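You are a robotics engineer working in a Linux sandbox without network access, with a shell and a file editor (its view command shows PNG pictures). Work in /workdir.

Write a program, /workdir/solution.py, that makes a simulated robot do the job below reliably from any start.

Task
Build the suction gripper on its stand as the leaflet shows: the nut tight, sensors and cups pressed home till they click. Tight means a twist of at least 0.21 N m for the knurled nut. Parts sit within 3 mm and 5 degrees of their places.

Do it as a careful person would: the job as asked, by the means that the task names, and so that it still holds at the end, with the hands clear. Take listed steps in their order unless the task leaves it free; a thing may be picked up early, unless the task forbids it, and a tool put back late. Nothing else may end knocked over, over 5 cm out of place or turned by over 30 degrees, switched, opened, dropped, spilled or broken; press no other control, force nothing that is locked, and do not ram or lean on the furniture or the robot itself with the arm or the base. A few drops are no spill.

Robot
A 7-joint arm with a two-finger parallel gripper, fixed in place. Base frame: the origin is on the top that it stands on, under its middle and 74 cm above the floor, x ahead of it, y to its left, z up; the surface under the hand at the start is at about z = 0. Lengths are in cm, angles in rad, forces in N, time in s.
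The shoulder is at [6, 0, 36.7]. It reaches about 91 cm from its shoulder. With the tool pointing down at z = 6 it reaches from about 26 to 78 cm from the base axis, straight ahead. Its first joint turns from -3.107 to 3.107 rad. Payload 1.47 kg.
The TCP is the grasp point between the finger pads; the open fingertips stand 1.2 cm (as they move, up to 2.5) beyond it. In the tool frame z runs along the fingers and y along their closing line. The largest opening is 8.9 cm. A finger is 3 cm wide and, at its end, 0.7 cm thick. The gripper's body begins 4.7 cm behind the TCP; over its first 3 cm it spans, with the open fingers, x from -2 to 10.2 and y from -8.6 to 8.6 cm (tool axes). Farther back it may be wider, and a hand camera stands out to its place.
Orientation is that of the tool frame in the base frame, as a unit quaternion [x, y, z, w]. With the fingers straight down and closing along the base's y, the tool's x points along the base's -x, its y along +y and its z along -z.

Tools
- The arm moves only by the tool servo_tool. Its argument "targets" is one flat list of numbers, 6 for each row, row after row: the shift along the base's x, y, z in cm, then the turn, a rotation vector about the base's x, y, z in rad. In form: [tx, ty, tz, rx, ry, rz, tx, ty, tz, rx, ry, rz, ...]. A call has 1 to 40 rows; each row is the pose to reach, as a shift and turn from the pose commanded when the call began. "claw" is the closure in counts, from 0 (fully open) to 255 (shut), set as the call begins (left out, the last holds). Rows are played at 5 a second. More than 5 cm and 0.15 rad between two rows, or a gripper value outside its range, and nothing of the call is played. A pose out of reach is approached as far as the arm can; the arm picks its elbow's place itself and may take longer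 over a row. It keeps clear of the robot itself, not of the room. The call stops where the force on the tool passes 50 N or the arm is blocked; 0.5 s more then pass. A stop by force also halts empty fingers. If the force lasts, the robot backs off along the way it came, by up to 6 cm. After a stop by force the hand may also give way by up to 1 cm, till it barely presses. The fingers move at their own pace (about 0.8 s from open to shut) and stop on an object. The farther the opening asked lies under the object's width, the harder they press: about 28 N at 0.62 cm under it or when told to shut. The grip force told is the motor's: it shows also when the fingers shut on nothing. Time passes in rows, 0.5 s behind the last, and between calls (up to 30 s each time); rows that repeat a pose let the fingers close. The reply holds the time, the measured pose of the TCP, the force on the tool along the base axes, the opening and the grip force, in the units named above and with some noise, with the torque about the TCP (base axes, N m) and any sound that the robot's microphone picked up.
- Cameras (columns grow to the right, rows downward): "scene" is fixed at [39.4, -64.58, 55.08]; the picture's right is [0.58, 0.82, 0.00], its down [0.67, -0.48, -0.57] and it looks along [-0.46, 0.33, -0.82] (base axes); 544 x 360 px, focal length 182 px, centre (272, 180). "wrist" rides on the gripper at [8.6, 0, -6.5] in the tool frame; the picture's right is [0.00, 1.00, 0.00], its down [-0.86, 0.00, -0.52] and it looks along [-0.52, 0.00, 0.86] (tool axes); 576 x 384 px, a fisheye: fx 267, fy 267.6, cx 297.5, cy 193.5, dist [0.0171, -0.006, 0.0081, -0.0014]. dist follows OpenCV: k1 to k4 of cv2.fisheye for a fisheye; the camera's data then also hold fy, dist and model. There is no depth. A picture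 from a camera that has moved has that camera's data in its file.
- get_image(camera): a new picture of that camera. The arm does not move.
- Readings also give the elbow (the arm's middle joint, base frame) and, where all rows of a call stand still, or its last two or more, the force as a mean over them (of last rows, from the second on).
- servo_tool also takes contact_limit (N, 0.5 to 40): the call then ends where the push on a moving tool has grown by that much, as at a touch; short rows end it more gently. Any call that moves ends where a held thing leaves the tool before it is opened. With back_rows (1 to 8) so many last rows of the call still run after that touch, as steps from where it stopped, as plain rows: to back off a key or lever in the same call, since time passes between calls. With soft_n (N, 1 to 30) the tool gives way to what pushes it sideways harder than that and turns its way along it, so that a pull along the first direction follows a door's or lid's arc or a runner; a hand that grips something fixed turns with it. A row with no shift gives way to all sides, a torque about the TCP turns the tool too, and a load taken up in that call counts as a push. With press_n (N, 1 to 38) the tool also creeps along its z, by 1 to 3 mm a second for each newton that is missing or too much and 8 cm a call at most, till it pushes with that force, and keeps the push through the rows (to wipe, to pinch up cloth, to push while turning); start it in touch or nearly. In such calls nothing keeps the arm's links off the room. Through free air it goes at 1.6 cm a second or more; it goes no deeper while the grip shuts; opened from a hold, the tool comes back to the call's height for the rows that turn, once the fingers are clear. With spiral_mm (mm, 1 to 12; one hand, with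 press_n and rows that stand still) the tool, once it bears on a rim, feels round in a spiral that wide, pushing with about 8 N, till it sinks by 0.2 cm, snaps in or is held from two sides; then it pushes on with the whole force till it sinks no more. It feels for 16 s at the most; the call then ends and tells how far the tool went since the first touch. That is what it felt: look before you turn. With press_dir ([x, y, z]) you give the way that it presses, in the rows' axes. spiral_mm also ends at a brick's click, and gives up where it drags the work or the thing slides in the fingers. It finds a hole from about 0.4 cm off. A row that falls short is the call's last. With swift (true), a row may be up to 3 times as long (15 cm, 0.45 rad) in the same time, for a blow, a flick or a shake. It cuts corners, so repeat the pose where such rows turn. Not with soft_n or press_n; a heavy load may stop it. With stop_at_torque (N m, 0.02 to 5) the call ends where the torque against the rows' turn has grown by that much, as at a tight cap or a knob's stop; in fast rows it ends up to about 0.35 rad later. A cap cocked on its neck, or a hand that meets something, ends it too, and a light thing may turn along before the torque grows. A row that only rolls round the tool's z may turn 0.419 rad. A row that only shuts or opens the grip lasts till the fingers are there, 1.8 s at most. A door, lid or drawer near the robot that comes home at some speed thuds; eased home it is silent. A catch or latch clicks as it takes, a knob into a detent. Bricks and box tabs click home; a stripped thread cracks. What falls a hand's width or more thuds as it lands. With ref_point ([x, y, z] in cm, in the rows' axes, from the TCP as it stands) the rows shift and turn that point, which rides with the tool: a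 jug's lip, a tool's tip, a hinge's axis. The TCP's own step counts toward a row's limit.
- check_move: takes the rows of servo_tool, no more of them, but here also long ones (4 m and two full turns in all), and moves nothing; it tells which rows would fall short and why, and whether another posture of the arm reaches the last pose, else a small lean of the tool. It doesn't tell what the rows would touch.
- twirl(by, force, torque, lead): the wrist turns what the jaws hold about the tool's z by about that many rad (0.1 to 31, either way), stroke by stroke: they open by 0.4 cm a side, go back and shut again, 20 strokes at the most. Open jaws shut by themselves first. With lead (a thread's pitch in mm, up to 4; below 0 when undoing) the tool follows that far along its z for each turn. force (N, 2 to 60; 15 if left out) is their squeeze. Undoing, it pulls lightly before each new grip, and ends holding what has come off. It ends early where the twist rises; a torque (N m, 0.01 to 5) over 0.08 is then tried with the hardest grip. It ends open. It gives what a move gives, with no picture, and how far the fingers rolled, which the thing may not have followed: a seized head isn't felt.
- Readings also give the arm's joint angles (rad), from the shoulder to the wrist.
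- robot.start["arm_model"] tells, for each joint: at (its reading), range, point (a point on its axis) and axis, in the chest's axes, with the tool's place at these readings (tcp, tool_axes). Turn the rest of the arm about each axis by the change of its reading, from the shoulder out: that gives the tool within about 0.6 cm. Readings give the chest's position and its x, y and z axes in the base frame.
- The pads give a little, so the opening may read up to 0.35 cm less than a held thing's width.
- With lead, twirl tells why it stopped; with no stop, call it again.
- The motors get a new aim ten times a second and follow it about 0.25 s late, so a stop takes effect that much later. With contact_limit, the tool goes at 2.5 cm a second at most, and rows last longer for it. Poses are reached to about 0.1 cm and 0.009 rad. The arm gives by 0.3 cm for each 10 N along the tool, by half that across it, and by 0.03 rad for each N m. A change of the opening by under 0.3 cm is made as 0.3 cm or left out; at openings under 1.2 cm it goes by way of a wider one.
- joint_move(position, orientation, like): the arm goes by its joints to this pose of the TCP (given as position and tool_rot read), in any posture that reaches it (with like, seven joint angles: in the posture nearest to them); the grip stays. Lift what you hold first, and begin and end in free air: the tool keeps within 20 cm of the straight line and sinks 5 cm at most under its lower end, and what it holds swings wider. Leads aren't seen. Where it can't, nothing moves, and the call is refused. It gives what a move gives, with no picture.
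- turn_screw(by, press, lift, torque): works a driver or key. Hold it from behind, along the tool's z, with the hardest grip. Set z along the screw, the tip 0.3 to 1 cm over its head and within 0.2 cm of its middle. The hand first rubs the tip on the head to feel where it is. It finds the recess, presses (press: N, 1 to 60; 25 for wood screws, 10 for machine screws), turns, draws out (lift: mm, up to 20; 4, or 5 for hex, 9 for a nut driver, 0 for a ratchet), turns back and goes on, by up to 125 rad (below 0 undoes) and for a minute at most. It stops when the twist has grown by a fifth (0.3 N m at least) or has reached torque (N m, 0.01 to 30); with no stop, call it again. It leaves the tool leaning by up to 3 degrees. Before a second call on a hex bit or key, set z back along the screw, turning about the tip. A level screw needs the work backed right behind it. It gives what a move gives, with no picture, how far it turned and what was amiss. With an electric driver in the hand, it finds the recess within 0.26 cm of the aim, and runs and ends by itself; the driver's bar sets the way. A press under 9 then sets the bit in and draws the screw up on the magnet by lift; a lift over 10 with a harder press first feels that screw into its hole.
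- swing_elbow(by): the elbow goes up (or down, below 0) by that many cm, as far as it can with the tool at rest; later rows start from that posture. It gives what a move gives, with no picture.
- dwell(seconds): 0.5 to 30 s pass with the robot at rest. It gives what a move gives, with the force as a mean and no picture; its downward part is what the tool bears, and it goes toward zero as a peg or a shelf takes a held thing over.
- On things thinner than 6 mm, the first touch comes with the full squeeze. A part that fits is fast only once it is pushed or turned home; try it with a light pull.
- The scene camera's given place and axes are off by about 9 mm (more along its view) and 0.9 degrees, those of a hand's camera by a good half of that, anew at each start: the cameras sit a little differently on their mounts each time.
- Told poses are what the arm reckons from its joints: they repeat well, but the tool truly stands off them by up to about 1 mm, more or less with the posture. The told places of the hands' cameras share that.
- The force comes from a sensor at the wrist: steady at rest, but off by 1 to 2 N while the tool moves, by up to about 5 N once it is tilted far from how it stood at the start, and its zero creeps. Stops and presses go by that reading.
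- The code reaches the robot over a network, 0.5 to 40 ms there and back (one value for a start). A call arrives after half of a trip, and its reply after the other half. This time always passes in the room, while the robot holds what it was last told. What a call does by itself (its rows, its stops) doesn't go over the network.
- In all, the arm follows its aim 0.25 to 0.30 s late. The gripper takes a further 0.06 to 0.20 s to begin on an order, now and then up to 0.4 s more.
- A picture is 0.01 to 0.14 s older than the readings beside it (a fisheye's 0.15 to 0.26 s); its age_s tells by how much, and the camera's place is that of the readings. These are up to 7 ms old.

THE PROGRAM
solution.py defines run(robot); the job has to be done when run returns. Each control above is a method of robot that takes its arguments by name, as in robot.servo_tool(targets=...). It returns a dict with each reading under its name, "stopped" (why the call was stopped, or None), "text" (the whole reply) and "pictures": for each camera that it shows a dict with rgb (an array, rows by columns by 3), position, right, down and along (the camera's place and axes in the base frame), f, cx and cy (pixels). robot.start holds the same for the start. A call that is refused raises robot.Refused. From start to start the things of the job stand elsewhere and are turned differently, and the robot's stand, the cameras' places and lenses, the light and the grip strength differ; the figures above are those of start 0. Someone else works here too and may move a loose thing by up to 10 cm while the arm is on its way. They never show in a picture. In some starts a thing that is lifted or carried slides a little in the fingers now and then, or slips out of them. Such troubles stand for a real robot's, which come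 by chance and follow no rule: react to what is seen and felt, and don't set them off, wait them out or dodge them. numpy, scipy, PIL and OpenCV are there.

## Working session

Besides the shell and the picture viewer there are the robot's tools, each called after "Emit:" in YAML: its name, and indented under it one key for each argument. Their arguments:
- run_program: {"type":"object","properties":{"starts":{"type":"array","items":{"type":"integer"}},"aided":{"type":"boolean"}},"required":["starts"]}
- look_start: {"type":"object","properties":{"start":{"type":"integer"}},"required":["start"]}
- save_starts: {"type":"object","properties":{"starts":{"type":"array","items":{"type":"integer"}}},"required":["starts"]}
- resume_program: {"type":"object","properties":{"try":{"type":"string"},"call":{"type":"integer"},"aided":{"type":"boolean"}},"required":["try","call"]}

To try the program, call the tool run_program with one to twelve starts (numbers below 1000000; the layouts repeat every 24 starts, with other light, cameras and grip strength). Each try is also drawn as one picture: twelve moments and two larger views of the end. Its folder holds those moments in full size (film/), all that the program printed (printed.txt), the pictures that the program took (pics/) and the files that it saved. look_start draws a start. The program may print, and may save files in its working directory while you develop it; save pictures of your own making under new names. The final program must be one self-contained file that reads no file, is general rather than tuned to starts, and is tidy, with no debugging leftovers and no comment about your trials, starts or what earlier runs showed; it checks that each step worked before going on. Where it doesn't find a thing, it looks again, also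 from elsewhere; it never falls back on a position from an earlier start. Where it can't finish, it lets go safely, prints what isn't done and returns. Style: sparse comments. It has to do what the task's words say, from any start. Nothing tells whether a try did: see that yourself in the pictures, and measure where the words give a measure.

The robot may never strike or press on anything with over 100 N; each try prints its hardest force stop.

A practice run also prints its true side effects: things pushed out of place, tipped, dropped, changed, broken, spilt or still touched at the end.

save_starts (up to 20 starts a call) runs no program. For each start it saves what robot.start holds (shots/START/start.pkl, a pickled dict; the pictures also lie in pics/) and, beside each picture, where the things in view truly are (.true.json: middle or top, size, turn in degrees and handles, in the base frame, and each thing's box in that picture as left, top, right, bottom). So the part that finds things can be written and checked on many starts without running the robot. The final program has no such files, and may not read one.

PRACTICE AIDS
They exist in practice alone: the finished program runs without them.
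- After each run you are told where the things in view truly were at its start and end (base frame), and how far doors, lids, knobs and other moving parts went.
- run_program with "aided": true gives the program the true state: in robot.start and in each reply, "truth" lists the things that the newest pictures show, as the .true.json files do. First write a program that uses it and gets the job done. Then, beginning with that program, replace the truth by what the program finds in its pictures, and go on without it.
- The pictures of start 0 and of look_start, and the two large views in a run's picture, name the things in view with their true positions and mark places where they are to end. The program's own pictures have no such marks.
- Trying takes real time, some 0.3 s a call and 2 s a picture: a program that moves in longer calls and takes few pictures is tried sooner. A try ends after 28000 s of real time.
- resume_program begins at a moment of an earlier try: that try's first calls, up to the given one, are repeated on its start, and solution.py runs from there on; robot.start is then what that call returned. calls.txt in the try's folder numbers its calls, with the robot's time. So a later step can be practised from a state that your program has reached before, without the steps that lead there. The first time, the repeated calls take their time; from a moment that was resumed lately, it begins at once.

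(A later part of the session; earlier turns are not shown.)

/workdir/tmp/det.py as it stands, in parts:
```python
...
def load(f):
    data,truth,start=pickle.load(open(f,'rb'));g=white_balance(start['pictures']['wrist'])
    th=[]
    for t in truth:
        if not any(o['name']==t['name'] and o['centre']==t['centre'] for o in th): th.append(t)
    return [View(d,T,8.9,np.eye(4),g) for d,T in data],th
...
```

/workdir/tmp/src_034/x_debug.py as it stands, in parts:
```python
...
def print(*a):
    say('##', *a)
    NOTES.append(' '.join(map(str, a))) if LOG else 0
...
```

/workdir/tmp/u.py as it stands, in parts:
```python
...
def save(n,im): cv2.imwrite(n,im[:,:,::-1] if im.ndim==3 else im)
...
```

```bash
cd /workdir; sed -n 194,227p src/40_world.py; sed -n 161,213p src/60_plan.py; cat tmp/cupset.py | head -40
```

```text
    def is_free(self, point, margin):
        return min(b.gap(point[None]) for b in self.things) > margin

    def is_bare(self, at, view, held):
        """Checks a place on the table, and strikes it off where something has been put there."""
        P = at + np.vstack([ring(r) for r in np.arange(0.5, 8 if held.kind in FRAMES else 4, 0.5)])
        uv = view.project(P)[None]
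        seen = view.inside(uv) * view.sample(view.unhidden([held]), uv)
        if (seen * view.sample(view.tones[SOLID], uv)).sum() < 12 + 0.05 * seen.sum():
            return True
        self.bare &= np.linalg.norm(self.table.points - at, axis=2) > 6
        return False

    def free_spots(self, part, count=4):
        """Places on the bare table, in easy reach and far from other things."""
        P = self.table.points.reshape(-1, 3)
        room = ndimage.distance_transform_edt(self.bare).ravel()
        for body in self.loose:
            if body is not part:
                i, d = body.near(P + 0.5 * Z, 10)
                room[i] = np.minimum(room[i], d.min(1))
        reach = np.linalg.norm((P - SHOULDER)[:, :2], axis=1)
        to_stand = np.linalg.norm(P - self.stand.T[:3, 3], axis=1)
        need = 7 if part.kind in FRAMES else 2.5
        value = (np.minimum(room - need, 5) - 0.4 * np.maximum(abs(reach - 50) - 5, 0) - 0.02 * to_stand
                 - 0.5 * np.maximum(17 + need - to_stand, 0) - 0.5 * np.maximum(self.table.y.ravel() - 3, 0)
                 - 0.4 * np.maximum(-P[:, 0], 0))
        value[room < need + 1] = -99
        spots = []
        while len(spots) < count and value.max() > -99:
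            spots.append(P[value.argmax()] * (1, 1, 0))
            value[np.linalg.norm(P - spots[-1], axis=1) < 7] = -99
        return spots

    def set_down(self, part, hold, width, at, turn, pitch):
        """The tool's pose that brings a held part's middle over a point of the table, and the part's drop from it."""
        tool = pitched(0 * Z, turn, pitch)
        low = apply(tool @ hold, part.shape.skin)[:, 2].min()
        skin = hand_shape(round(width, 1)).skin
        drop = max(0, low - (apply(tool, skin)[:, 2] - np.where(skin[:, 2] > -3, 0.12, 0.8)).min())
        return shifted(tool, at - (*apply(tool @ hold, part.shape.centre)[:2], low - drop)), drop

    def place(self, part, grasp, pitch, cache):
        """Where in the open to set a part down, so that the hand gets away and can go on with it later."""
        hold, tool = inv(grasp.tool) @ part.T, pitched(0 * Z, 0, pitch)
        hand, skin = Body('hand', tool, hand_shape(round(grasp.width + 1.4, 1))), apply(tool @ hold, part.shape.skin)
        if min(hand.gap(skin - z * Z) for z in range(8)) < 0.1:
            return None
        if 'spots' not in cache:
            cache['spots'] = self.world.free_spots(part)
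        for at, turn in itertools.product(cache['spots'], (0, 0.6, -0.6, 1.57, -1.57)):
            tool = self.set_down(part, hold, grasp.width, at, azimuth(at) + turn, pitch)[0]
            q, laid = self.chain.inverse(tool), Body(part.kind, tool @ hold)
            if (q is None or self.chain.inverse(shifted(tool, 7.5 * Z), q) is None
                    or self.world.clearance(tool, grasp.width + 1.5, self.chain.links(q), laid, [part]) < 0.45):
                continue
            key = (*at, round(heading(laid.axis) / 0.3))
            if 1 < tilt(laid) < 2.1 and key not in cache:
                was, part.T = part.T, settled(laid)
                cache[key], part.T = self.aside(part, True), was
            if cache.get(key, True):
                return tool
        return None

    def direct(self, part):
        """A grasp along the part's axis, from which it can be mounted."""
        return self.cheapest(part, [(g.cost, g, None) for g in self.grasps(part, True)])

    def aside(self, part, upright_only=False):
        """A grasp and a place that bring the part into the open, and as near to upright as one move can."""
        grasps, now = list(self.grasps(part)), tilt(part)
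        steady, fall = STEADY.get(part.kind, (0, 0.25))
        on_side = ((np.pi / 2,), 0.1) if part.kind in FRAMES else ((1.6, 1.8), 0.9)
        aims = [({0, steady}, fall)] + [on_side] * bool(now > 2.2) + [((now,), 0.4)] * bool(now > 0.3)
        for leans, most in aims[:1 if upright_only else None]:
            options = []
            for g, lean in itertools.product(grasps, {s * lean for lean in leans for s in (1, -1)}):
                pitch = wrap(lean_in_hand(g.tool, part) + lean) if g.neat else np.arcsin(g.tool[2, 0])
                if -0.95 < pitch < 1.25 and (g.neat or lean == now):
                    drop = self.set_down(part, inv(g.tool) @ part.T, g.width, 0 * Z, 0, pitch)[1]
                    if drop < most:
                        options.append((g.cost + max(0.7 * pitch, -pitch) + 3 * drop + 4 * abs(lean), g, pitch))
            best = self.cheapest(part, options)
            if best:
                return best
        return None

from pics import *
import multiprocessing as mp
def sources():
    S={}
    for f in sorted(glob.glob('/workdir/runs/*/survey0.pkl')):
        run=f.split('/')[-2]
        if int(run[:3])>=19 or int(run.split('start')[1]) not in S: S[int(run.split('start')[1])]=run
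    for d in sorted(glob.glob('/workdir/runs/03[67]_*')): S[int(d.split('start')[1])]=d.split('/')[-1]
    return S
S=sources()
def first_views(s):
    run=S[s]
    if os.path.exists(f'/workdir/runs/{run}/survey0.pkl'): return load(f'/workdir/runs/{run}/survey0.pkl')[0][:11]
    return PV(run,0,nums(run)[11])
def truth_of(s):
    for k in (s,s%24,s%24+24,s%24+96):
        if k in S and os.path.exists(f'/workdir/runs/{S[k]}/survey0.pkl'):
            th=load(f'/workdir/runs/{S[k]}/survey0.pkl')[1]
            if th: return th
import os
def prep(s):
    try:
        views=first_views(s);w=World();w.stand=find_stand(views[:2]);w.find_bounds(views)
        mount=calibrate([w.stand],views,w.things,np.eye(4));w.find_bounds(views);w.find_frames(views)
        mount=calibrate([b for b in w.things if b.kind in ('stand',*FRAMES)],views,w.things,mount);w.find_small(views)
        f=lambda b:b and (b.kind,b.T,b.score,b.seen)
        pickle.dump((mount,f(w.stand),f(w.holder),[f(b) for b in w.loose]),open(f'/workdir/tmp/cs/{s}.pkl','wb'))
        return s,[k for k in COUNTS if w.lacking(k)],{k:round(min((w.trust(b) for b in w.loose if b.kind==k),default=0),2) for k in COUNTS},round(views[2].grain,1)
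    except Exception as e: return s,repr(e)
def cached(s):
    mount,st,ho,loose=pickle.load(open(f'/workdir/tmp/cs/{s}.pkl','rb'));views=first_views(s)
    for v in views: v.T=v.told@mount
    def B(x):
        if x: b=Body(*x[:2]);b.score,b.seen=x[2:];return b
    w=World();w.stand=B(st);w.find_bounds(views);w.holder=B(ho);w.loose=[B(x) for x in loose]
    return w,views,mount
if __name__=='__main__':
    os.makedirs('cs',exist_ok=True)
    with mp.Pool(2) as p:
        for r in p.imap(prep,sorted(S)):
```

```bash
cd /workdir; python3 - <<'E'
import glob,json,numpy as np
s=731558
calls=[l.split() for l in open(f'runs/042_start{s}/calls.txt')]
gi=[c for c in calls if c[-1]=='get_image']
fs=[f for f in sorted(glob.glob(f'runs/042_start{s}/pics/*wrist.json')) if not f.endswith('000_wrist.json')]
for c,f in zip(gi,fs):
    if not 770<float(c[1]): continue
    d=json.load(open(f)); p=np.array(d['position']);a=np.array(d['along']); hit=p-a*p[2]/a[2]
    print(f[-14:-11],c[0],int(float(c[1])),np.round(hit[:2]).astype(int).tolist(),int(p[2]),end=' | ')
E
```

```text
442 395 779 [31, 3] 25 | 446 399 784 [17, -19] 16 | 450 403 789 [20, -23] 9 | 455 408 796 [25, 12] 23 | 470 422 813 [24, 14] 27 | 474 426 821 [22, 48] 16 | 478 430 827 [24, 53] 9 | 482 434 834 [33, 12] 23 | 502 453 860 [32, 14] 27 | 507 458 867 [18, -33] 16 | 511 462 873 [20, -37] 9 | 516 467 880 [27, 2] 23 | 534 484 904 [27, 4] 27 | 538 488 911 [20, -42] 16 | 542 492 916 [21, -46] 9 | 546 496 923 [36, 2] 23 | 563 512 949 [33, 2] 26 | 566 515 953 [29, -5] 26 | 569 518 957 [35, -10] 26 | 573 522 966 [33, 5] 18 | 579 528 976 [38, -9] 5 | 586 535 986 [32, -47] 20 | 593 541 995 [32, -47] 20 | 597 545 1000 [31, -36] 21 | 600 548 1006 [23, -44] 21 | 606 554 1017 [33, -37] 26 | 609 557 1021 [25, -36] 26 | 612 560 1025 [22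, -43] 26 | 616 564 1031 [26, -37] 13 | 620 568 1037 [30, -44] 6 | 630 577 1050 [36, -45] 20 | 635 582 1058 [36, -45] 20 | 640 587 1065 [28, -40] 16 | 644 591 1070 [30, -44] 9 | 649 596 1078 [36, 2] 23 | 668 615 1101 [35, 4] 27 | 
```

```bash
cd /workdir; python3 - <<'E'
from PIL import Image
ks=[542,546,563,566,573,579,593,668]
M=Image.new('RGB',(4*420,2*280))
for i,k in enumerate(ks):
    M.paste(Image.open(f'runs/042_start731558/pics/{k:03d}_wrist.png').convert('RGB').resize((420,280)),((i%4)*420,(i//4)*280))
M.save('tmp/mslip.png')
E
md5sum solution.py tmp/final_b.py runs/042_start731558/solution.py runs/039_start84/solution.py; grep -n "#" solution.py | grep -v -- "-----" | cut -c1-150; grep -n "open(\|pickle\|truth\|DEBUG\|import " solution.py; cat runs/039_*/printed.txt runs/040_*/printed.txt runs/042_*/printed.txt | sort | uniq -c | sort -rn; grep -l "slipped out\|not in its seat" runs/039_*/printed.txt runs/040_*/printed.txt runs/042_*/printed.txt | wc -l
```

```text
72570ee459d26885a9184068eec88aeb  solution.py
72570ee459d26885a9184068eec88aeb  tmp/final_b.py
72570ee459d26885a9184068eec88aeb  runs/042_start731558/solution.py
72570ee459d26885a9184068eec88aeb  runs/039_start84/solution.py
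72:# The mix of R, G and B in which each material stands out; steel can be lighter or darker than its ground.
75:# Materials in the same group differ little from each other.
662:# Each small part's tone, where that lies along its axis, and the tilts at which the part comes to rest.
776:# The least share of its outline that must show for a part to count as seen.
1272:# Where each part may be held: the point, its width there, how far the fingertips reach past it, and the cost.
1280:# The lean and the drop from which each part still settles upright.
1283:# The shapes have no holes, so a gap below this tells that one thing passes through the other.
1549:# The steps of the leaflet: the part, what it goes on, and its seat there.
1554:# How far above its seat a part can first touch, and how far above it it may rest once it is in its hole.
1557:# Where to look, in the stand's axes, from how far, and how the camera is turned.
1564:# How far the arm gives across the tool for each newton; giving way by that much keeps a push straight.
2:import copy
3:import itertools
4:from dataclasses import dataclass, replace
5:from functools import cached_property, lru_cache
7:import cv2
8:import numpy as np
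9:from scipy import ndimage
10:from scipy.spatial.transform import Rotation
     36 The gripper is built.
      5 the grip on the cup failed; trying again
      5 the cup is not where it was; trying again
      4 the stem slipped out; trying again
      4 the sensor slipped out; trying again
      3 the nut slipped out; trying again
      3 the cup slipped out; trying again
      2 the way to the guide is blocked; trying again
      2 the guide slipped out; trying again
      2 the grip on the nut failed; trying again
      2 the carrier slipped out; trying again
      1 the grip on the carrier failed; trying again
      1 the cup is not in its seat; trying again
      1 a place is out of reach; trying again
      1 a cup has moved; trying again
12
```

View /workdir/tmp/mslip.png

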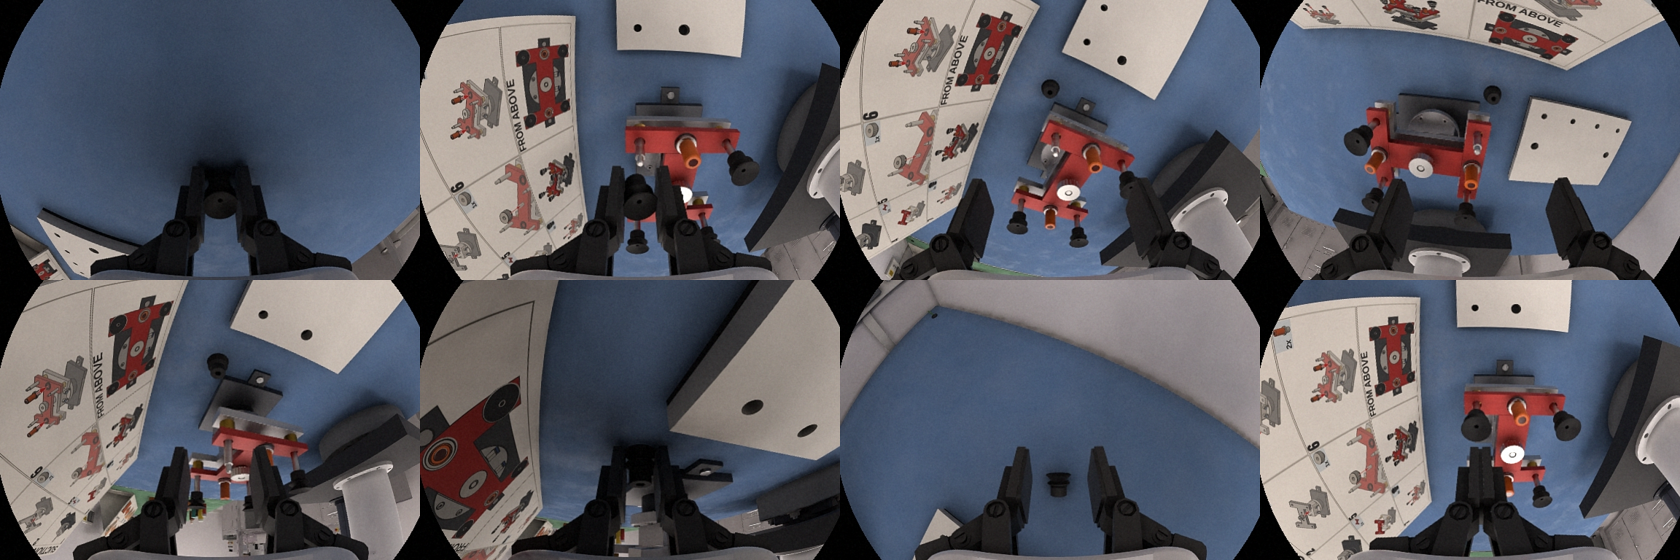

